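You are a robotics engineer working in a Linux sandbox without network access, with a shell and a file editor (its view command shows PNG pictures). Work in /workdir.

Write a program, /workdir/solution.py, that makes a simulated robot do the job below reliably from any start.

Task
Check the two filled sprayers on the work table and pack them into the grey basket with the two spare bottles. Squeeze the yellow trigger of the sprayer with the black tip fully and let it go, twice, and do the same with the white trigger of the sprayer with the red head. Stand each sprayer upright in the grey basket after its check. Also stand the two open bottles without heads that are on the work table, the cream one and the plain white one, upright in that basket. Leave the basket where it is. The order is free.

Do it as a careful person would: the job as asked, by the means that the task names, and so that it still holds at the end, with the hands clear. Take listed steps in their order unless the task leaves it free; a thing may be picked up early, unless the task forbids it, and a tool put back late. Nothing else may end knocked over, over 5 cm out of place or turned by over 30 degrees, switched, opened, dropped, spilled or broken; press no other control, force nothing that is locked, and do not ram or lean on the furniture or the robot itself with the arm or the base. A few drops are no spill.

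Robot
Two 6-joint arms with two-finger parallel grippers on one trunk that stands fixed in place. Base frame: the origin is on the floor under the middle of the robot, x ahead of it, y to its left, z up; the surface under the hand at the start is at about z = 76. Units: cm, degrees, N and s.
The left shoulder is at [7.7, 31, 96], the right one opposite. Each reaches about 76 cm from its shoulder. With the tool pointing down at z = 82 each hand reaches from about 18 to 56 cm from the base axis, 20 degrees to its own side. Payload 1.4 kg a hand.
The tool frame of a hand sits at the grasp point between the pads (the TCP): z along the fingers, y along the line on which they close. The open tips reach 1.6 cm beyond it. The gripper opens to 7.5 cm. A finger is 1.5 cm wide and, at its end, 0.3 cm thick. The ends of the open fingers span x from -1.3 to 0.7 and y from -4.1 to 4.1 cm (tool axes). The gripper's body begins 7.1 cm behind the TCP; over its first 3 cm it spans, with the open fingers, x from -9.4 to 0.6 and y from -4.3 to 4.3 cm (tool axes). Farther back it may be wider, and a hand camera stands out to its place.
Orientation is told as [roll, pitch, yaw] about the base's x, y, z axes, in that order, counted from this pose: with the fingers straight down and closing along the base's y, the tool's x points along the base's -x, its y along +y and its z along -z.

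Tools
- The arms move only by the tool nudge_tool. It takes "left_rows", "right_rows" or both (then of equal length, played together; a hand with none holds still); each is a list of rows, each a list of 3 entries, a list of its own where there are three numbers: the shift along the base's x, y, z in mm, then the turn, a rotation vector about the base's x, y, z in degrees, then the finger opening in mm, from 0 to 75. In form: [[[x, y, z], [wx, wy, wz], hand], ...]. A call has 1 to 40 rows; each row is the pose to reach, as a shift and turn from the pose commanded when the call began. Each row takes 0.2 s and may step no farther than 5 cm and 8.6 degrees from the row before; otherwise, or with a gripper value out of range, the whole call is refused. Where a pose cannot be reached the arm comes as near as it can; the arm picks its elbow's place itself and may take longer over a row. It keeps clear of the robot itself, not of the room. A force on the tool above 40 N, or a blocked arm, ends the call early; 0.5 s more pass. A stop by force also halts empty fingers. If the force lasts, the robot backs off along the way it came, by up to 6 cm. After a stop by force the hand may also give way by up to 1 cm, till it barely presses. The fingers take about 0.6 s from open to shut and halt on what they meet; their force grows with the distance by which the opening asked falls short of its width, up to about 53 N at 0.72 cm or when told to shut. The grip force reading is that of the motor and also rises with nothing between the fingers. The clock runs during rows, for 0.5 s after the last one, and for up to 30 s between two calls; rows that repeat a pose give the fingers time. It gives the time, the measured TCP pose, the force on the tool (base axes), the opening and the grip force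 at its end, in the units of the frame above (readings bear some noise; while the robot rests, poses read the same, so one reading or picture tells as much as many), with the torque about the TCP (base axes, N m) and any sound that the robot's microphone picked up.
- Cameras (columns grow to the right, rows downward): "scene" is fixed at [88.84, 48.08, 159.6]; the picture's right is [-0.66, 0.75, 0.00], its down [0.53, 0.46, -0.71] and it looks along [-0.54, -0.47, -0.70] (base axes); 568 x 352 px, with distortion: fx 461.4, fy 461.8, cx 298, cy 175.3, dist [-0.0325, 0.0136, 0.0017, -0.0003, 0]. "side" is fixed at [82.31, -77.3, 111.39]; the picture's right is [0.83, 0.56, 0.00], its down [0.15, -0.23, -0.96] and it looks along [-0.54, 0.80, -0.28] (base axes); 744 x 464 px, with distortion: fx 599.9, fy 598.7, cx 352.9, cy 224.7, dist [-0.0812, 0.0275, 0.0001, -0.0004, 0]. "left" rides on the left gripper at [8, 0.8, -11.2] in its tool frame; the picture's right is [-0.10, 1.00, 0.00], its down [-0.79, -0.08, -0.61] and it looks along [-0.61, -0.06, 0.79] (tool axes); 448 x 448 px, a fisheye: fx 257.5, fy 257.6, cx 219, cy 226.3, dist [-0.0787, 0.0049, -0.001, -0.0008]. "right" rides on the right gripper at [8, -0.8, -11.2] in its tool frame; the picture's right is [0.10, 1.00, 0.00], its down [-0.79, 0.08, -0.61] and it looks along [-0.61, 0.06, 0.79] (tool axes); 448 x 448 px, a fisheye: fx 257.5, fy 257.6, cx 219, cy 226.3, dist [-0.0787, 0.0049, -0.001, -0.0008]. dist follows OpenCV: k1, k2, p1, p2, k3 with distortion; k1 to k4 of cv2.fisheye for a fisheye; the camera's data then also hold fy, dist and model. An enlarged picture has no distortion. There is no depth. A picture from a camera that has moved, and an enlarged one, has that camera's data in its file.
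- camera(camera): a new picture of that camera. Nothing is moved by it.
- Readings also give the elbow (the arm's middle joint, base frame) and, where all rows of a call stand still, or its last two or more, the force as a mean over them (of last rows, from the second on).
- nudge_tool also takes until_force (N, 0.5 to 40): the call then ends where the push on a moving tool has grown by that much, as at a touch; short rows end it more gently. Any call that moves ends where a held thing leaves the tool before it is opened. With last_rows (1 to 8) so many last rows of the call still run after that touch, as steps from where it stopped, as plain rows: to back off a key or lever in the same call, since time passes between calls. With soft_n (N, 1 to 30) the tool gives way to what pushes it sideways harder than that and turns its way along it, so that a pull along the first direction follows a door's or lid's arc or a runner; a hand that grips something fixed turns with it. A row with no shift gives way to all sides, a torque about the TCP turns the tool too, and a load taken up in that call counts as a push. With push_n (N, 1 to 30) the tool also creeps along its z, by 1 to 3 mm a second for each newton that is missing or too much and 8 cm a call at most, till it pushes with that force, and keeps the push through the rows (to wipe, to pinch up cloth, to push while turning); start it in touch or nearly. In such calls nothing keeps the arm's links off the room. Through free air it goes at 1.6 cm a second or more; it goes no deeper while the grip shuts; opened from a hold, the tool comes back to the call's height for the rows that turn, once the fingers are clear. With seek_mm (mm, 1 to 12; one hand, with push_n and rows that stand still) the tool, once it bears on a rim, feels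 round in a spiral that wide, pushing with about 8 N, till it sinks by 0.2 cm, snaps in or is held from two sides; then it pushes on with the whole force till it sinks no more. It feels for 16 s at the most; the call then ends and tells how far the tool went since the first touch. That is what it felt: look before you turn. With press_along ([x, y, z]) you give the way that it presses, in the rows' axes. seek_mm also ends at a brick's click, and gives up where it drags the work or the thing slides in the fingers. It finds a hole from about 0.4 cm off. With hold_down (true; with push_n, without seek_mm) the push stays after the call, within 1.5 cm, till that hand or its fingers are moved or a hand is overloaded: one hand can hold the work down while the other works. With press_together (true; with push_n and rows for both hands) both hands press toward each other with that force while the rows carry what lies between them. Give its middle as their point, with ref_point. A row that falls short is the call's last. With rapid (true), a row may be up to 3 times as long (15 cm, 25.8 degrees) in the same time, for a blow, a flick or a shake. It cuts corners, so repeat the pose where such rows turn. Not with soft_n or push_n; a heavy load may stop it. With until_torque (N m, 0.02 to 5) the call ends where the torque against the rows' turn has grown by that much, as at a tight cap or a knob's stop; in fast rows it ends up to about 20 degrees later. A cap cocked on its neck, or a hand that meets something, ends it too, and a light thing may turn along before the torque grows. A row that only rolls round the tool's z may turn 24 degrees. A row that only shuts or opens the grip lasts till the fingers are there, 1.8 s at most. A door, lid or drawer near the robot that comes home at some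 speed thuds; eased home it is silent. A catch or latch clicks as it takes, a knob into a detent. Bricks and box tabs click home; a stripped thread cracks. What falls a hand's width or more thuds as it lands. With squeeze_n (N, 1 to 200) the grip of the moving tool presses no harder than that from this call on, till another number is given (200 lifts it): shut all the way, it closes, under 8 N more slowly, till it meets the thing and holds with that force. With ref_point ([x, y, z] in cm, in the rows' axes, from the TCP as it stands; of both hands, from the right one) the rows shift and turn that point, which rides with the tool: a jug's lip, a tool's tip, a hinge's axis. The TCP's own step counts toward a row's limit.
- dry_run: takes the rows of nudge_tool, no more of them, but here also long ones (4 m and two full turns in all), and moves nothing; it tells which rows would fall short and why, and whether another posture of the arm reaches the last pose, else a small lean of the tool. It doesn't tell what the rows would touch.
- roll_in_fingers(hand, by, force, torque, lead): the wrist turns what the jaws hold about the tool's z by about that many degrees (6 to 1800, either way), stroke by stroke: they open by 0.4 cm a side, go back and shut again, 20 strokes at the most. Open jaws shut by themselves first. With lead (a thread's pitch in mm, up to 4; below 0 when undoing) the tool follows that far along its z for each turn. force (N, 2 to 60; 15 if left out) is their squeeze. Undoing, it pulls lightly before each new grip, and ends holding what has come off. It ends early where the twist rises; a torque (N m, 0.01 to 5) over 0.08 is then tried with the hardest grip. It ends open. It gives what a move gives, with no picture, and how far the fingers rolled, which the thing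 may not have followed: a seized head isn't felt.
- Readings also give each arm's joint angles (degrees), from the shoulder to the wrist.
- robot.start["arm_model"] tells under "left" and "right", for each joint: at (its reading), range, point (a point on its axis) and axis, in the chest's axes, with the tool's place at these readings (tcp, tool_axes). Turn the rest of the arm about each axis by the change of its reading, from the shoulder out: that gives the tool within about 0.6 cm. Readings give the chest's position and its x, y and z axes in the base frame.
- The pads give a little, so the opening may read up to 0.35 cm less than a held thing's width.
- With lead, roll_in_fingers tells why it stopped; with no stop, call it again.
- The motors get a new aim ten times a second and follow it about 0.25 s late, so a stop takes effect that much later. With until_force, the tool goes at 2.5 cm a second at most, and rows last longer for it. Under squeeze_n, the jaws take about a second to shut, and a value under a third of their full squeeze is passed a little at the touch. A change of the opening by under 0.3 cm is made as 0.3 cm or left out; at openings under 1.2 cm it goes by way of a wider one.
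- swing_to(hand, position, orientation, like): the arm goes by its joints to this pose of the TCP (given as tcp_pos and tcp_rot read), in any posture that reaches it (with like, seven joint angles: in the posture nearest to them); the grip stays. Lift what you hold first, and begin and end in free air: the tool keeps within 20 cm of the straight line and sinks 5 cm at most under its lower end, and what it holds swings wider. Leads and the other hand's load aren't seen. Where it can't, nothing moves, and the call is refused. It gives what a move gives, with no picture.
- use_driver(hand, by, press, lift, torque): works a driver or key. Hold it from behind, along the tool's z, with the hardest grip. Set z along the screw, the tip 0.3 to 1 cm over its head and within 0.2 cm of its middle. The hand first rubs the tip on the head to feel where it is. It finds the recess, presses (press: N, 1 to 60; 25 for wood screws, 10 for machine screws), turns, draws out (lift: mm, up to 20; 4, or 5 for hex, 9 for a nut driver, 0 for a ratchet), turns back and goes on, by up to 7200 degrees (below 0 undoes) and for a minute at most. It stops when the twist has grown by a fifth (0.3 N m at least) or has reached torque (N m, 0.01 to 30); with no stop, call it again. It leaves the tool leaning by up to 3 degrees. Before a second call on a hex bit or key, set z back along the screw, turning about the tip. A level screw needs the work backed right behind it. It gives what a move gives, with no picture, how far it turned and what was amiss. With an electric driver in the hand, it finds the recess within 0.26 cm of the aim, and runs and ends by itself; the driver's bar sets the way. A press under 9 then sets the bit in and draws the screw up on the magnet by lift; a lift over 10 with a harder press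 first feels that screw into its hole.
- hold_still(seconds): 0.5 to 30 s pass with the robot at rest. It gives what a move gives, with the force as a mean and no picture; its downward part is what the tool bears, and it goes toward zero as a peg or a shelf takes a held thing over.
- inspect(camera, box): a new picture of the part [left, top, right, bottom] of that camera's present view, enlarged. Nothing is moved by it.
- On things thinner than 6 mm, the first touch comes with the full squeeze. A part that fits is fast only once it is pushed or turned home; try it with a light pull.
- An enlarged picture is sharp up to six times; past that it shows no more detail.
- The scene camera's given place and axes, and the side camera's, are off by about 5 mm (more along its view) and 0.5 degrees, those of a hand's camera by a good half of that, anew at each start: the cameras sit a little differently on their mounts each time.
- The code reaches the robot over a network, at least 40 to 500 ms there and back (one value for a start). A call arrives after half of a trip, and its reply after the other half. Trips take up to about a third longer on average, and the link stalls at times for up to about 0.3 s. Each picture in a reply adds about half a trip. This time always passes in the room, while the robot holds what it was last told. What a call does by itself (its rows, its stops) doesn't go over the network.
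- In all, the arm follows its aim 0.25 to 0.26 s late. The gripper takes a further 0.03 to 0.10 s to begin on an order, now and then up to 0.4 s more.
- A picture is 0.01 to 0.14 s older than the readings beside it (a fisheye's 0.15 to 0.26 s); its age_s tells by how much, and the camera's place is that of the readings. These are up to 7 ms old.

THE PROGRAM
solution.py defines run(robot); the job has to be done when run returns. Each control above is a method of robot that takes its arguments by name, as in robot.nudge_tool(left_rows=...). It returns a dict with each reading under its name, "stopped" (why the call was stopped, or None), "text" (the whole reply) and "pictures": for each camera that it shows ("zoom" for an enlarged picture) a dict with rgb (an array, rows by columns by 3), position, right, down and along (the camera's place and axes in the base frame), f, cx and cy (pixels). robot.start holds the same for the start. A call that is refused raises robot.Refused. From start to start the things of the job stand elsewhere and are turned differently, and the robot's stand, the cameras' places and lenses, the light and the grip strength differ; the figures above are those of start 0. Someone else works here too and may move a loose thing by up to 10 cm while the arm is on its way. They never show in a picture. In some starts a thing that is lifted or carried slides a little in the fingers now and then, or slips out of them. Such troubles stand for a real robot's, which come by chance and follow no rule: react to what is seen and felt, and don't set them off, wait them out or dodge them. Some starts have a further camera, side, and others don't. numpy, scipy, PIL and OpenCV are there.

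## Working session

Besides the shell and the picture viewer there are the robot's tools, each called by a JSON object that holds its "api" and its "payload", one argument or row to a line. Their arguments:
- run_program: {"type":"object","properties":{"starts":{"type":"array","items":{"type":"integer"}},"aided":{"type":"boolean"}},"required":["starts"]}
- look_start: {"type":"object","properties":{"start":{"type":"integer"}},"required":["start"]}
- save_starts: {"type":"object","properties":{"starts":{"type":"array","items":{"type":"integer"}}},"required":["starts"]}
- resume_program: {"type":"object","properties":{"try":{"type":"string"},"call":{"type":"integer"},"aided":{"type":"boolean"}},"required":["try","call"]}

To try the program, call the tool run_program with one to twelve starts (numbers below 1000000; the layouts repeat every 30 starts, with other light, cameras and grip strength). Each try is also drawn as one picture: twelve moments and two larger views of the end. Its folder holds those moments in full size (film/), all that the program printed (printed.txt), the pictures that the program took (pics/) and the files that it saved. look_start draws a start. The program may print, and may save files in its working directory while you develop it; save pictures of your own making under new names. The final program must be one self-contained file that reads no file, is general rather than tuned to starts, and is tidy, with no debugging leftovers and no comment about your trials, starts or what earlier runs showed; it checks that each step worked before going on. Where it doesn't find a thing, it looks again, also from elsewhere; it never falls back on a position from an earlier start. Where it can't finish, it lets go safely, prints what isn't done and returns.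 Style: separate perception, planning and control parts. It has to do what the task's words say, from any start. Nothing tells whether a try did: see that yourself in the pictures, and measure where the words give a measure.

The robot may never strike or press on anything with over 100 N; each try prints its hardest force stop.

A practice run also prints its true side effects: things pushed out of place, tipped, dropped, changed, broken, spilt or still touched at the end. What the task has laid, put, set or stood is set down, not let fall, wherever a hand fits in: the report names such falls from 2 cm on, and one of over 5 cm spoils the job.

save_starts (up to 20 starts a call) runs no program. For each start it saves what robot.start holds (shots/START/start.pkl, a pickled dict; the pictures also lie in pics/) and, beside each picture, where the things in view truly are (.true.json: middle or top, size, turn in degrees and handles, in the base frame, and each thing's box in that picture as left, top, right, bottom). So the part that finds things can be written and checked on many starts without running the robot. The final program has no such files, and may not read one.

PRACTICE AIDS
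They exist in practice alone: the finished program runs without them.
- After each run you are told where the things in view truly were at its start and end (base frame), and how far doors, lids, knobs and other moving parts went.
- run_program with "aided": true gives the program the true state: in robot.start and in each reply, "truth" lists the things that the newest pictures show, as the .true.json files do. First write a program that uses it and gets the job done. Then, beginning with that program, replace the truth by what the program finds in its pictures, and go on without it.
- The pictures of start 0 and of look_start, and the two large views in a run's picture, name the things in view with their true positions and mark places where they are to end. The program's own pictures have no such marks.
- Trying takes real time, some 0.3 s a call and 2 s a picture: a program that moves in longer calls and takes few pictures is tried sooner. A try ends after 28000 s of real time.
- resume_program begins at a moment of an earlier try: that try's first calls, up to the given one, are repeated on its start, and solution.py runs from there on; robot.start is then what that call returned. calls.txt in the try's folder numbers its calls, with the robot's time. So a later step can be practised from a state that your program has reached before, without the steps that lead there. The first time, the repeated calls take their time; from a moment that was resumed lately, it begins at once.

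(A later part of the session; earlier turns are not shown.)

View /workdir/v/a.png

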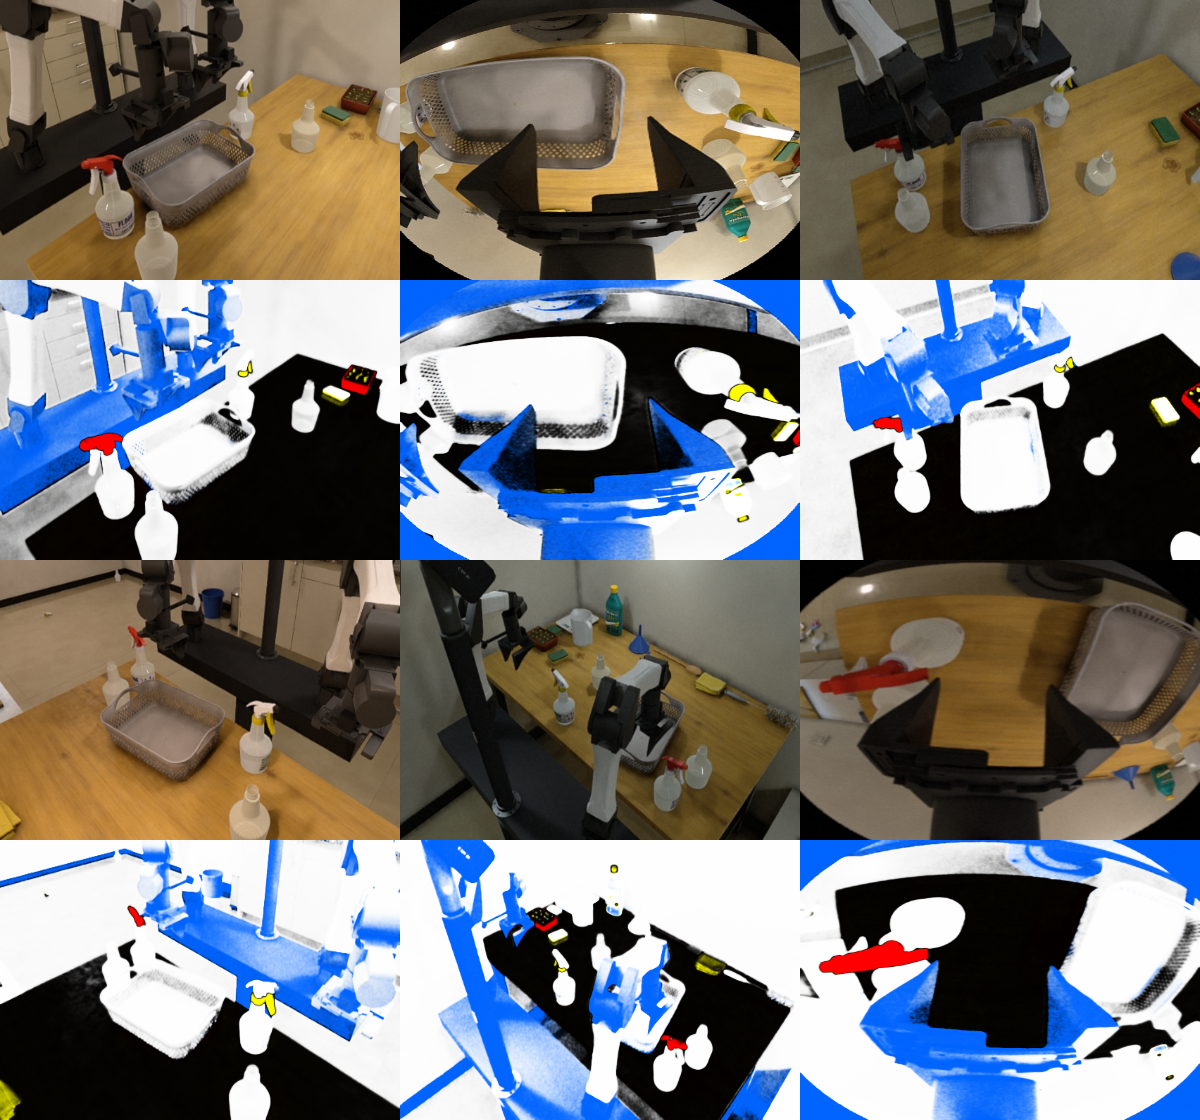

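```bash
cd /workdir && ls && cat src/p0_head.py
```

```text
D.pkl
ba.py
cal.pkl
cal.py
calv.py
cam.py
e1.py
e2.py
e3.py
explib.py
fing.py
kin.py
mk.sh
mont.py
pics
runs
shots
shp.py
solution.py
src
start0
tab.py
tp.py
v
"""Check two trigger sprayers and stand them, with two spare bottles, in a basket.

Lengths are in cm and poses are 4 x 4 matrices in the robot's base frame.
The file has five parts: geometry, shapes, perception, planning and control.
"""
import itertools

import cv2
import numpy as np
from scipy.spatial.transform import Rotation

TABLE_Z = 76.0
HANDS = ("left", "right")
UP = np.array([0.0, 0.0, 1.0])


# ---------------------------------------------------------------------------
# Geometry
# ---------------------------------------------------------------------------

TOOL_DOWN = np.diag([-1.0, 1.0, -1.0])


def pose(rotation=None, position=(0.0, 0.0, 0.0)):
    T = np.eye(4)
    if rotation is not None:
        T[:3, :3] = rotation
    T[:3, 3] = position
    return T


def inverse(T):
    return pose(T[:3, :3].T, -T[:3, :3].T @ T[:3, 3])


def transform(T, points):
    return np.asarray(points, float) @ T[:3, :3].T + T[:3, 3]


def shifted(T, shift):
    return pose(T[:3, :3], T[:3, 3] + shift)


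def turn(vector):
    return Rotation.from_rotvec(vector).as_matrix()


def turn_between(A, B):
    """Rotation vector, in base axes, that takes pose A to pose B."""
    return Rotation.from_matrix(B[:3, :3] @ A[:3, :3].T).as_rotvec()


def nudged(T, step, pivot):
    """T shifted by step[:3] and turned by step[3:] about the point pivot."""
    R = turn(step[3:])
    return pose(R, pivot - R @ pivot + step[:3]) @ T


def on_table(x, y, heading=0.0, z=TABLE_Z):
    return pose(turn(UP * heading), (x, y, z))


def heading_of(T):
    return np.arctan2(T[1, 0], T[0, 0])


def tilt_of(T):
    return np.degrees(np.arccos(np.clip(T[2, 2], -1, 1)))


def wrap(angle):
    return (angle + np.pi) % (2 * np.pi) - np.pi


def unit(v):
    return v / np.maximum(np.linalg.norm(v, axis=-1, keepdims=True), 1e-9)


def tool_axes(pitch, heading):
    """Tool leaning by pitch from straight down towards heading (both in degrees)."""
    return Rotation.from_euler("xyz", [0, -pitch, heading], degrees=True).as_matrix() @ TOOL_DOWN
```

```bash
cd /workdir && cat src/p1_shapes.py
```

```text
# ---------------------------------------------------------------------------
# Shapes
# ---------------------------------------------------------------------------
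# A thing's own frame has its origin in the middle of its foot and z up.
# A sprayer sprays along x; the basket's long side lies along x.

PALE, GREY, RED, YELLOW, DARK = range(5)

BODY_PROFILE = [(3.73, 0.0), (4.01, 0.24), (4.58, 6.2), (4.63, 6.83), (4.47, 7.19), (1.98, 9.52)]
NECK_PROFILE = [(2.07, 9.62), (1.62, 13.95)]
MOUTH_PROFILE = [(1.32, 13.9), (1.27, 15.5)]
COLLAR_PROFILE = [(1.58, 14.1), (1.68, 15.25), (1.5, 15.83)]
STEM_PROFILE = [(1.1, 15.8), (0.88, 16.97)]
NOZZLE_PROFILE = [(0.67, 0.08), (0.65, 1.08), (0.26, 1.27)]
HEAD_SIDES = [[(-0.97, 16.84), (1.01, 17.02), (1.46, 17.87), (-1.13, 18.43)],
              [(-1.15, 18.6), (1.38, 17.89), (4.52, 19.48), (3.98, 20.79)]]
TAIL_TOP = [(0.12, 19.44), (-1.16, 19.18), (-2.4, 18.42), (-3.65, 17.31)]
TAIL_UNDERSIDE = [(0.04, 19.25), (-1.14, 18.98), (-2.32, 18.2), (-3.67, 17.05)]
TRIGGER_FRONT = [(3.64, 18.91), (3.67, 16.95), (4.32, 14.95), (5.19, 13.26)]
TRIGGER_BACK = [(2.61, 18.4), (2.61, 16.83), (3.57, 14.79), (4.74, 13.21)]
TRIGGER_PIVOT = np.array([3.2, 0.0, 18.9])
TRIGGER_TRAVEL = 20.0

# Basket sections: half length, half width, corner radius, height.
BASKET_WALL = [(14.36, 9.86, 2.67, 0.0), (15.0, 10.74, 3.59, 0.84), (16.1, 11.9, 4.4, 8.6)]
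BASKET_LIP = [(16.72, 12.5, 4.95, 8.95), (16.76, 12.54, 4.95, 9.18), (16.5, 12.3, 4.6, 9.3)]
BASKET_HANDLE = [(16.6, 6.39, 8.96), (16.72, 3.33, 9.97), (16.69, 0.96, 10.7)]
BASKET_FLOOR = (13.8, 9.6, 0.3)

# Outline of a finger as its own hand's camera sees it (tool axes, y from the pad's face).
FINGER_OUTLINE = np.array([
    [-6.32, 0.75, -2.74], [-4.53, 0.22, -3.04], [-1.71, 0.02, 0.06], [-0.43, 0.03, 1.54],
    [0.49, 0.07, 1.56], [0.61, 0.21, 1.57], [0.59, 0.69, -0.98], [0.61, 0.76, -1.32],
    [0.62, 1.18, -2.35], [0.65, 1.53, -3.28]])


class Part:
    """A convex piece of a thing. Its outline shows in front of pieces of a lower layer."""

    def __init__(self, points, tone, layer=0, weight=1.0):
        self.points = np.asarray(points, float)
        self.tone, self.layer, self.weight = tone, layer, weight


def lathe(profile, steps):
    angle = np.arange(steps) * 2 * np.pi / steps
    return np.vstack([np.c_[r * np.cos(angle), r * np.sin(angle), np.full(steps, z)]
                      for r, z in profile])


def slab(side, half_width):
    return np.array([[x, s * half_width, z] for x, z in side for s in (-1, 1)])


def strip(front, back, half_width):
    return [slab(front[i:i + 2] + back[i:i + 2], half_width) for i in range(len(front) - 1)]


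def rounded_rectangle(a, b, r, z):
    """A closed ring of points, with some along the straight sides as well."""
    t = np.linspace(0, np.pi / 2, 6)
    quarter = np.vstack([[[a, (b - r) / 3]],
                         np.c_[a - r + r * np.cos(t), b - r + r * np.sin(t)],
                         [[(a - r) * k / 5, b] for k in (3, 1)]])
    half = np.vstack([quarter, quarter[::-1] * [-1, 1]])
    ring = np.vstack([half, -half])
    return np.c_[ring, np.full(len(ring), z)]


def bottle_parts():
    return [Part(lathe(BODY_PROFILE, 32), PALE), Part(lathe(NECK_PROFILE, 24), PALE)]


def spare_parts():
    return bottle_parts() + [Part(lathe(MOUTH_PROFILE, 20), PALE)]


def trigger_parts(tone, angle=0.0):
    R = turn([0, np.radians(angle), 0])
    return [Part((points - TRIGGER_PIVOT) @ R.T + TRIGGER_PIVOT, tone, 1)
            for points in strip(TRIGGER_FRONT, TRIGGER_BACK, 0.6)]


def head_parts(shell, trim, tip):
    nozzle = lathe(NOZZLE_PROFILE, 12) @ turn([0, np.radians(68.3), 0]).T + [4.3, 0, 20.1]
    shells = ([lathe(STEM_PROFILE, 16)] + [slab(side, 0.87) for side in HEAD_SIDES]
              + strip(TAIL_TOP, TAIL_UNDERSIDE, 0.7))
    return ([Part(lathe(COLLAR_PROFILE, 24), trim, 1), Part(nozzle, tip, 2)]
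            + [Part(points, shell, 2) for points in shells])


def basket_parts():
    wall = np.vstack([rounded_rectangle(*section) for section in BASKET_WALL])
    lip = np.vstack([rounded_rectangle(*section) for section in BASKET_LIP])
    handle = np.array([[x - inset, s * y, z] for x, y, z in BASKET_HANDLE
                       for s in (-1, 1) for inset in (0, 0.6)])
    return [Part(wall, GREY, 0, 0.3), Part(lip, GREY, 1),
            Part(handle, GREY, 1, 0.5), Part(handle * [-1, 1, 1], GREY, 1, 0.5)]


def basket_panels():
    """The basket's wall as small convex pieces, which hide what is behind them."""
    low, high = rounded_rectangle(*BASKET_WALL[0]), rounded_rectangle(*BASKET_LIP[1])
    ends = np.abs(high[:, 0]) > 16
    high[ends, 2] += np.clip(1.6 - 0.2 * np.abs(high[ends, 1]), 0, None)
    return [np.array([low[i - 1], low[i], high[i - 1], high[i]]) for i in range(len(low))]


def gripper_pieces(width):
    """Convex pieces of a gripper that its own camera sees (tool axes)."""
    tip = np.array([[0.7, 0, 1.6], [-0.5, 0, 1.6], [0.7, 0.3, 1.6], [0.7, 0, -1.3],
                    [0.7, 0.8, -1.3], [-3.5, 0, -1.3]])
    root = np.array([[0.7, 0, -1.3], [0.7, 0.8, -1.3], [-3.5, 0, -1.3], [0.7, 1.7, -3.6],
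                     [-9, 0.4, -3.8], [0.7, 1.7, -6.3], [-9, 0.4, -6.3], [0.7, 0, -6.3]])
    pieces = [(piece + [0, width / 2, 0]) * [1, s, 1] for piece in (tip, root) for s in (-1, 1)]
    body = [[x, y, z] for x in (0.8, -9.4) for y in (-4.5, -2, 0, 2, 4.5) for z in (-6.0, -10.5)]
    return pieces + [np.array(body)]


def convex_distance(coordinates, faces):
    """Distance to a convex region, a little short near its corners; faces are (normal, offset)."""
    return np.max([sum(n * c for n, c in zip(normal, coordinates) if n) - offset
                   for *normal, offset in faces], axis=0)


def bottle_distance(points, with_head):
    x, y, z = np.moveaxis(points, -1, 0)
    around = (np.hypot(x, y), z)
    body = convex_distance(around, [(0, -1, 0), (1, -0.096, 3.98), (1, 0, 4.6), (0.68, 0.73, 8.3)])
    neck = convex_distance(around, [(0, -1, -7), (1, 0.1, 3.05), (0, 1, 15.8), (0.7, 0.7, 12.1)])
    distance = np.minimum(body, neck)
    if with_head:
        beside = np.maximum(np.abs(y) - 0.87, 0)
        head = convex_distance((x, z), [(-1, 0, 3.7), (1, 0, 5.6), (0, 1, 21.1), (0, -1, -15.8),
                                        (-0.37, 0.93, 18.3), (-0.7, 0.7, 14.7)])
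        trigger = convex_distance((x, z), [(-1, 0, -2.5), (1, 0, 5.3), (0, 1, 18), (0, -1, -13.1)])
        distance = np.minimum(distance, np.hypot(np.maximum(np.minimum(head, trigger), 0), beside))
    return distance


def rectangle_distance(x, y, a, b, r):
    """Signed distance to a rounded rectangle, negative inside."""
    u, v = np.abs(x) - a + r, np.abs(y) - b + r
    return np.hypot(np.maximum(u, 0), np.maximum(v, 0)) + np.minimum(np.maximum(u, v), 0) - r


def basket_distance(points):
    x, y, z = np.moveaxis(points, -1, 0)
    flare = np.clip(z / 9.0, 0, 1) * 1.7
    across = rectangle_distance(x, y, 14.6 + flare, 10.35 + flare, 3.0 + flare)
    rim = 9.3 + np.clip(2.0 - 0.25 * np.abs(y), 0, 1.4)
    return np.hypot(np.maximum(np.abs(across) - 0.4, 0), np.maximum(z - rim, 0))


class Frame:
    """A pose, given in its parent frame or else in the base frame."""

    def __init__(self, T, parent=None):
        self.T, self.parent = T, parent
        self.pivot = np.zeros(3)

    def world(self):
        return self.T if self.parent is None else self.parent.world() @ self.T

    def chain(self):
        return [self] + ([] if self.parent is None else self.parent.chain())

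    def attach(self, parent):
        T = self.world()
        self.T, self.parent = (T if parent is None else inverse(parent.world()) @ T), parent


class Thing(Frame):
    """Something on the table. Its pose means nothing while found is False."""
    has_head = False

    def __init__(self, name, parts):
        super().__init__(on_table(0, 0))
        self.name, self.parts = name, parts
        self.found = False

    def position(self):
        return self.world()[:3, 3]

    def pieces(self):
        return [part.points for part in self.parts]

    def distance(self, points, T=None):
        local = transform(inverse(self.world() if T is None else T), points)
        return self.local_distance(local)


class Basket(Thing):
    def __init__(self):
        super().__init__("grey basket", basket_parts())

    def pieces(self):
        return basket_panels()

    def local_distance(self, points):
        return basket_distance(points)

    def holds(self, position):
        x, y, _ = transform(inverse(self.T), position)
        return rectangle_distance(x, y, *BASKET_FLOOR[:2], 2.5) < 0


class Bottle(Thing):
    def __init__(self, name, parts=None):
        super().__init__(name, parts or spare_parts())
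        self.packed = False

    def local_distance(self, points):
        return bottle_distance(points, self.has_head)


class Sprayer(Bottle):
    has_head = True

    def __init__(self, name, shell, trim, tip):
        self.fixed_parts = bottle_parts() + head_parts(shell, trim, tip)
        super().__init__(name, self.fixed_parts + trigger_parts(trim))
        self.trim = trim
        self.squeezes = 0

    def show_trigger(self, angle):
        self.parts = self.fixed_parts + trigger_parts(self.trim, angle)
```

```bash
cd /workdir && cat src/p2_perception.py
```

```text
# ---------------------------------------------------------------------------
# Perception: outlines of the known shapes are searched for and fitted to edges
# ---------------------------------------------------------------------------

WORK_AREA = (np.array([22.0, -54.0]), np.array([82.0, 54.0]))


def spread(shift, angle):
    """How far a frame may be off: a shift and an angle in degrees, each alike on all axes."""
    return np.r_[np.full(3, shift), np.full(3, np.radians(angle))]


def table_spread(shift, angle):
    return np.array([shift, shift, 0, 0, 0, np.radians(angle)])


def sigmoid(x):
    return 0.5 + 0.5 * np.tanh(x / 2)


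def camera_pose(data):
    axes = np.column_stack([data["right"], data["down"], data["along"]])
    return pose(Rotation.from_matrix(axes).as_matrix(), data["position"])


class Camera(Frame):
    """A lens at a pose; hand is the frame that it rides on, if any."""

    def __init__(self, data, hand=None):
        super().__init__(camera_pose(data))
        self.hand = hand
        self.attach(hand)
        self.nominal = self.T.copy()
        self.focal = np.array([data["f"], data.get("fy", data["f"])])
        self.centre = np.array([data["cx"], data["cy"]])
        self.fisheye = data.get("model") == "fisheye"
        self.dist = np.r_[data.get("dist", []), np.zeros(5)][:5]
        self.wood = None

    def to_pixels(self, local):
        x, y, z = np.moveaxis(local, -1, 0)
        k = self.dist
        if self.fisheye:
            r = np.hypot(x, y)
            angle = np.minimum(np.arctan2(r, z), 1.4)
            a2 = angle * angle
            gain = angle * (1 + a2 * (k[0] + a2 * (k[1] + a2 * (k[2] + a2 * k[3])))) / (r + 1e-9)
            u, v = x * gain, y * gain
        else:
            depth = np.maximum(z, 0.6 * np.hypot(x, y) + 1e-9)
            x, y = x / depth, y / depth
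            r2 = x * x + y * y
            gain = 1 + r2 * (k[0] + r2 * (k[1] + r2 * k[4]))
            u = x * gain + 2 * k[2] * x * y + k[3] * (r2 + 2 * x * x)
            v = y * gain + k[2] * (r2 + 2 * y * y) + 2 * k[3] * x * y
        return np.stack([u, v], -1) * self.focal + self.centre

    def project(self, points):
        return self.to_pixels(transform(inverse(self.world()), points))

    def position(self):
        return self.world()[:3, 3]


class Picture:
    """One picture, as colour features and as maps of how much each pixel looks like each tone."""

    def __init__(self, camera, rgb):
        self.camera = camera
        self.size = np.array(rgb.shape[1::-1])
        smooth = np.log(cv2.GaussianBlur(rgb.astype(np.float32), (0, 0), 0.8) + 8)
        r, g, b = np.moveaxis(smooth, -1, 0)
        light = (r + g + b) / 3
        self.features = np.dstack([0.5 * light, r - b, 1.2 * (r - g)])
        rows, columns = np.indices(rgb.shape[:2])
        self.blind = np.zeros(rgb.shape[:2], bool)
        if camera.fisheye:
            radius = np.hypot(columns - camera.centre[0], rows - camera.centre[1])
            self.blind = radius > 0.88 * camera.focal[0]
        self.blind[:3] = self.blind[-3:] = self.blind[:, :3] = self.blind[:, -3:] = True
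        if camera.wood is None:
            camera.wood = self._table_colour(r - g, g - b)
        redness, yellowness = r - g - camera.wood[0], g - b - camera.wood[1]
        red = sigmoid((redness - 0.42) / 0.08)
        yellow = sigmoid((yellowness - 3 * redness - 0.55) / 0.12) * sigmoid((yellowness + 0.1) / 0.1)
        plain = sigmoid((-0.36 - redness - yellowness) / 0.07) * (1 - red)
        dark = sigmoid((np.percentile(light, 80) - 1.25 - light) / 0.12)
        self.tones = np.stack([plain * (1 - dark), plain, red, yellow, dark * (1 - red)])
        self.sketches = {}

    def _table_colour(self, redness, yellowness):
        grid = np.mgrid[36:80:0.5, -36:50:0.5, TABLE_Z:TABLE_Z + 1].reshape(3, -1).T
        at = self.index(self.camera.project(grid))
        colours = np.c_[redness[at], yellowness[at]][~self.blind[at]]
        warmth = colours.sum(1)
        return np.median(colours[warmth > 0.7 * np.percentile(warmth, 90)], axis=0)

    def index(self, pixels):
        at = np.clip(pixels + 0.5, 0, self.size - 1).astype(np.intp)
        return at[..., 1], at[..., 0]

    def sketch(self, owner, pieces=(), balls=()):
        """Note how far away owner is at each pixel that it covers."""
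        eye = self.camera.position()
        shapes = []
        for piece in pieces:
            outline = cv2.convexHull(np.round(self.camera.project(piece)).astype(np.int32))
            shapes.append((np.linalg.norm(piece.mean(0) - eye), outline, piece.mean(0)))
        for *centre, radius in balls:
            distance = np.linalg.norm(centre - eye)
            size = int(self.camera.focal[0] * (radius + 0.7) / max(distance, radius + 1))
            u, v = np.round(self.camera.project(centre)).astype(int)
            circle = cv2.ellipse2Poly((int(u), int(v)), (size, size), 0, 0, 360, 30)
            shapes.append((distance - radius, circle, centre))
        depth = np.full(self.blind.shape, np.inf, np.float32)
        ahead = self.camera.world()[:3, 2]
        for distance, outline, centre in sorted(shapes, key=lambda shape: -shape[0]):
            if unit(centre - eye) @ ahead > 0.3:
                cv2.fillConvexPoly(depth, outline, float(distance))
        self.sketches[owner] = cv2.erode(depth, np.ones((5, 5)))

    def free_depth(self, thing):
        """Up to what distance the view of thing is free, at each pixel."""
        depth = np.where(self.blind, 0, np.inf).astype(np.float32)
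        for owner, other in self.sketches.items():
            if owner is not thing:
                depth = np.minimum(depth, other)
        return depth


class Outline:
    """Points along the outline of a shape as seen from one camera, with outward normals."""

    def __init__(self, parts, T, camera, spacing):
        eye = camera.position()
        clouds = [transform(T, part.points) for part in parts]
        ahead = unit(np.vstack(clouds).mean(0) - eye)
        across = unit(np.cross(ahead, [0.3, 0.2, 1.0]))
        axes = np.array([across, np.cross(ahead, across), ahead])

        def flatten(points):
            local = (points - eye) @ axes.T
            return local[:, :2] / np.maximum(local[:, 2:], 0.5)

        loops = [cloud[cv2.convexHull(np.float32(1000 * flatten(cloud)), returnPoints=False)[:, 0]]
                 for cloud in clouds]
        points, tangents, owner = [], [], []
        for k, loop in enumerate(loops):
            sides = np.roll(loop, -1, 0) - loop
            seen_length = np.linalg.norm(np.cross(sides, unit(loop - eye)), axis=1) + 1e-9
            along = np.r_[0, np.cumsum(seen_length)]
            marks = np.arange(spacing / 2, along[-1], spacing)
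            i = np.searchsorted(along, marks) - 1
            points.append(loop[i] + sides[i] * ((marks - along[i]) / seen_length[i])[:, None])
            tangents.append(sides[i])
            owner.append(np.full(len(i), k))
        points, tangents, owner = np.vstack(points), np.vstack(tangents), np.concatenate(owner)
        layers = np.array([part.layer for part in parts])[owner]
        flat, keep = flatten(points), np.ones(len(points), bool)
        for k, loop in enumerate(loops):
            corners = flatten(loop)
            sides = np.roll(corners, -1, 0) - corners
            outward = unit(np.c_[sides[:, 1], -sides[:, 0]])
            beyond = (flat @ outward.T - (corners * outward).sum(1)).max(1)
            keep &= (beyond > 1 / camera.focal[0]) | (owner == k) | (layers > parts[k].layer)
        self.points = points[keep]
        self.normals = unit(np.cross(tangents[keep], self.points - eye))
        self.tones = np.array([part.tone for part in parts])[owner[keep]]
        self.weights = np.array([part.weight for part in parts])[owner[keep]]


def evidence(picture, outline, free, placements, slack):
    """Compare the picture with the outline at many placements (maps into camera axes).

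    Returns, for each, the support found and the share of the outline that is in view.
    """
    camera = picture.camera
    distance = np.linalg.norm(outline.points - camera.position(), axis=1)
    step = outline.normals * np.maximum(slack, 1.6 * distance / camera.focal[0])[:, None]
    turns, shifts = np.swapaxes(placements[:, :3, :3], 1, 2), placements[:, None, :3, 3]
    local = (outline.points - step) @ turns + shifts
    inner = picture.index(camera.to_pixels(local))
    outer = picture.index(camera.to_pixels((outline.points + step) @ turns + shifts))
    reach = np.linalg.norm(local, axis=-1) - 2.0
    seen = ((free[inner] > reach) & (free[outer] > reach)) * outline.weights
    like_inner = picture.tones[(outline.tones,) + inner]
    like_outer = picture.tones[(outline.tones,) + outer]
    contrast = np.linalg.norm(picture.features[inner] - picture.features[outer], axis=-1)
    stands_out = np.maximum(1 - like_outer, 0.7 * np.clip((contrast - 0.03) / 0.1, 0, 1))
    support = like_inner * stands_out - 0.6 * (1 - like_inner)
    total = max(outline.weights.sum(), 1e-6)
    return (support * seen).sum(-1) / total, seen.sum(-1) / total


def match(pictures, thing, parts=None, T=None, slack=0.25):
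    """How well thing fits at its pose (at most 1), and how many whole outlines that rests on."""
    support = seen = 0.0
    for picture in pictures:
        camera = picture.camera
        outline = Outline(parts or thing.parts, thing.world() if T is None else T, camera, 0.5)
        found = evidence(picture, outline, picture.free_depth(thing),
                         inverse(camera.world())[None], slack)
        support, seen = support + found[0][0], seen + found[1][0]
    return support / max(seen, 0.05), seen


def scan(pictures, thing, parts, poses, slack, spacing):
    """The support that all pictures give to each of many poses that differ by a shift."""
    total = np.zeros(len(poses))
    keys = np.c_[np.floor(poses[:, :2, 3] / 8), np.round(poses[:, :2, :3].reshape(-1, 6), 3)]
    _, tile_of = np.unique(keys + 0.0, axis=0, return_inverse=True)
    for picture in pictures:
        free, to_camera = picture.free_depth(thing), inverse(picture.camera.world())
        for tile in range(tile_of.max() + 1):
            members = np.flatnonzero(tile_of.ravel() == tile)
            middle = pose(poses[members[0], :3, :3], poses[members, :3, 3].mean(0))
            outline = Outline(parts, middle, picture.camera, spacing)
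            placements = to_camera @ poses[members] @ inverse(middle)
            total[members] += evidence(picture, outline, free, placements, slack)[0]
    return total


def table_poses(low, high, step, headings=(0.0,)):
    xs, ys = (np.arange(low[k], high[k] + step / 2, step) for k in (0, 1))
    spots = np.stack(np.meshgrid(xs, ys), -1).reshape(-1, 2)
    poses = np.repeat([on_table(0, 0, heading) for heading in headings], len(spots), axis=0)
    poses[:, :2, 3] = np.tile(spots, (len(headings), 1))
    return poses


def poses_near(T, reach, step, turns=(0.0,)):
    return table_poses(T[:2, 3] - reach, T[:2, 3] + reach, step, heading_of(T) + np.radians(turns))


def peaks(poses, scores, count, apart):
    best = []
    for i in np.argsort(-scores):
        if all(np.linalg.norm(poses[i, :3, 3] - T[:3, 3]) > apart for T in best):
            best.append(poses[i])
            if len(best) == count:
                break
    return best


def search_basket(pictures, basket):
    rim = basket.parts[1:2]
    poses = table_poses(WORK_AREA[0] + [6, 30], WORK_AREA[1] - [8, 30], 1.5,
                        np.radians(np.arange(0, 180, 7.5)))
    poses = np.concatenate([poses_near(T, 1.5, 0.5, np.arange(-6, 7, 2)) for T in
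                            peaks(poses, scan(pictures, basket, rim, poses, 0.9, 2.5), 3, 3.0)])
    return poses[scan(pictures, basket, basket.parts, poses, 0.35, 1.2).argmax()]


def search_bottle(pictures, bottle, others, low, high):
    """The best upright pose between the corners low and high that is clear of the others."""
    round_parts = bottle.parts[:3]
    poses = table_poses(low, high, 1.0)
    for other in others:
        if isinstance(other, Bottle):
            poses = poses[np.linalg.norm(poses[:, :3, 3] - other.position(), axis=1) > 8.0]
        else:
            poses = poses[other.distance(poses[:, :3, 3] + 6.5 * UP) > 3.0]
    if not len(poses):
        return None
    candidates = []
    for T in peaks(poses, scan(pictures, bottle, round_parts, poses, 0.6, 1.2), 5, 4.0):
        near = poses_near(T, 1.0, 0.25)
        T = near[scan(pictures, bottle, round_parts, near, 0.25, 0.7).argmax()]
        if bottle.has_head:
            near = poses_near(T, 0.3, 0.3, np.arange(0, 360, 10))
            heads = scan(pictures, bottle, bottle.parts[2:], near, 0.3, 0.5)
            T = near[heads.argmax()]
        fit, seen = match(pictures, bottle, T=T)
        candidates.append((fit * seen + (heads.max() if bottle.has_head else 0), T))
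    return max(candidates, key=lambda candidate: candidate[0])[1]


def find_edges(picture, points, normals, tones, reach):
    """Along each normal, the offset in pixels to the likeliest edge, its weight, and
    how the offset depends on the point's position."""
    camera = picture.camera
    pixels = camera.project(points)
    slopes = np.stack([(camera.project(points + 0.01 * axis) - pixels) / 0.01
                       for axis in np.eye(3)], -1)
    tangents = np.cross(normals, points - camera.position())
    along = unit(np.einsum("nij,nj->ni", slopes, tangents))
    outward = np.c_[along[:, 1], -along[:, 0]]
    outward *= np.sign(np.einsum("ni,nij,nj->n", outward, slopes, normals))[:, None]
    steps = np.arange(-reach - 2, reach + 3)
    line = pixels[:, None] + outward[:, None] * steps[None, :, None]
    profile = sum(cv2.remap(picture.features, np.float32(line + side * along[:, None]), None,
                            cv2.INTER_LINEAR) for side in (-1.2, 0, 1.2)) / 3
    strength = np.linalg.norm(profile[:, 2:] - profile[:, :-2], axis=-1)
    before, here, after = strength[:, :-2], strength[:, 1:-1], strength[:, 2:]
    like = picture.tones[(tones[:, None],) + picture.index(line)]
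    plausible = 0.15 + like[:, :-4] * (1.3 - 0.6 * like[:, 4:])
    score = (np.minimum(here, 0.2 + 0.1 * here) * (here >= before) * (here >= after) * plausible
             * np.exp(-0.5 * (steps[2:-2] / (0.7 * reach)) ** 2))
    best = (np.arange(len(points)), score.argmax(1))
    bend = np.minimum(before[best] - 2 * here[best] + after[best], -1e-6)
    offsets = steps[2:-2][best[1]] + np.clip(0.5 * (before[best] - after[best]) / bend, -0.5, 0.5)
    weights = (np.clip((here[best] - 0.015) / 0.08, 0, 1) * np.minimum(plausible[best], 1)
               * (score[best] > 0))
    return offsets, weights, np.einsum("ni,nij->nj", outward, slopes)


def adjust(measure, spreads, reaches):
    """Move the frames in spreads until the measured edge offsets vanish, as far as is likely.

    measure(reach) yields (thing, camera, points, offsets, weights, slopes).
    """
    frames = list(spreads)
    sigma = np.concatenate([spreads[frame] for frame in frames])
    moved = np.zeros(len(sigma))
    for reach in reaches:
        rows, offsets, weights = [], [], []
        for thing, camera, points, offset, weight, slopes in measure(reach):
            block = np.zeros((len(points), len(sigma)))
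            for k, frame in enumerate(frames):
                sign = (frame in thing.chain()) - (frame in camera.chain())
                if sign:
                    T = frame.world()
                    lever = np.cross(points - transform(T, frame.pivot), slopes)
                    block[:, 6 * k:6 * k + 6] = sign * np.c_[slopes @ T[:3, :3], lever @ T[:3, :3]]
            rows.append(block * sigma)
            offsets.append(offset)
            weights.append(weight)
        if not rows:
            return
        J, offsets, weights = np.vstack(rows), np.concatenate(offsets), np.concatenate(weights)
        step = np.zeros(len(sigma))
        for scale in np.array([1.0, 0.6, 0.4, 0.3, 0.3]) * reach:
            weighted = J.T * (weights / (1 + ((offsets - J @ step) / scale) ** 2))
            step = np.linalg.solve(weighted @ J + np.eye(len(sigma)), weighted @ offsets - moved)
        moved += step
        for frame, change in zip(frames, (step * sigma).reshape(-1, 6)):
            frame.T = frame.T @ nudged(np.eye(4), change, frame.pivot)


def fit_outlines(pictures, things, spreads, reaches):
    """Fit the outlines of things to all pictures at once."""
    free = {(picture, thing): picture.free_depth(thing) for picture in pictures for thing in things}

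    def measure(reach):
        for (picture, thing), depth in free.items():
            camera = picture.camera
            distance = np.linalg.norm(thing.position() + 10 * UP - camera.position())
            outline = Outline(thing.parts, thing.world(), camera,
                              max(0.25, 4 * distance / camera.focal[0]))
            at = picture.index(camera.project(outline.points))
            seen = depth[at] > np.linalg.norm(outline.points - camera.position(), axis=1) - 2.0
            if seen.sum() > 5:
                points = outline.points[seen]
                offsets, weights, slopes = find_edges(picture, points, outline.normals[seen],
                                                      outline.tones[seen], reach)
                yield thing, camera, points, offsets, weights * outline.weights[seen] / 3, slopes

    adjust(measure, spreads, reaches)


def fit_camera_mount(picture, width):
    """Correct where a hand's camera sits on its hand, from the outline of the open fingers."""
    camera = picture.camera
    side = np.repeat(np.arange(9), [4, 6, 6, 3, 1, 6, 5, 4, 4])
    share = np.concatenate([(np.arange(n) + 0.5) / n for n in np.bincount(side)])[:, None]

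    def measure(reach):
        for sign in (1, -1):
            corners = transform(camera.hand.world(),
                                (FINGER_OUTLINE + [0, width / 2, 0]) * [1, sign, 1])
            tangents = corners[side + 1] - corners[side]
            points = corners[side] + tangents * share
            normals = sign * unit(np.cross(tangents, points - camera.position()))
            offsets, weights, slopes = find_edges(picture, points, normals,
                                                  np.full(len(side), DARK), reach)
            yield camera.hand, camera, points, offsets, 2 * weights, slopes

    adjust(measure, {camera: spread(0.3, 0.25)}, (14, 10, 7, 5, 3, 2, 2))


def aim_hand(picture, things, limit):
    """Turn the hand's frame about its camera, by up to limit degrees, to bring things into line."""
    camera = picture.camera
    pans = np.radians(np.arange(-limit, limit + 0.1, 1.0))
    rolls = np.radians(np.arange(-limit, limit + 0.1, limit / 3))
    turns = np.tile(np.eye(4), (len(pans) ** 2 * len(rolls), 1, 1))
    turns[:, :3, :3] = turn(list(itertools.product(pans, pans, rolls)))
    placements = turns @ inverse(camera.world())
    total = sum(evidence(picture, Outline(thing.parts, thing.world(), camera, 1.5),
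                         picture.free_depth(thing), placements, 0.8)[0]
                * (2 if isinstance(thing, Basket) else 1) for thing in things)
    camera.hand.T = camera.hand.T @ camera.T @ inverse(turns[total.argmax()]) @ inverse(camera.T)
```

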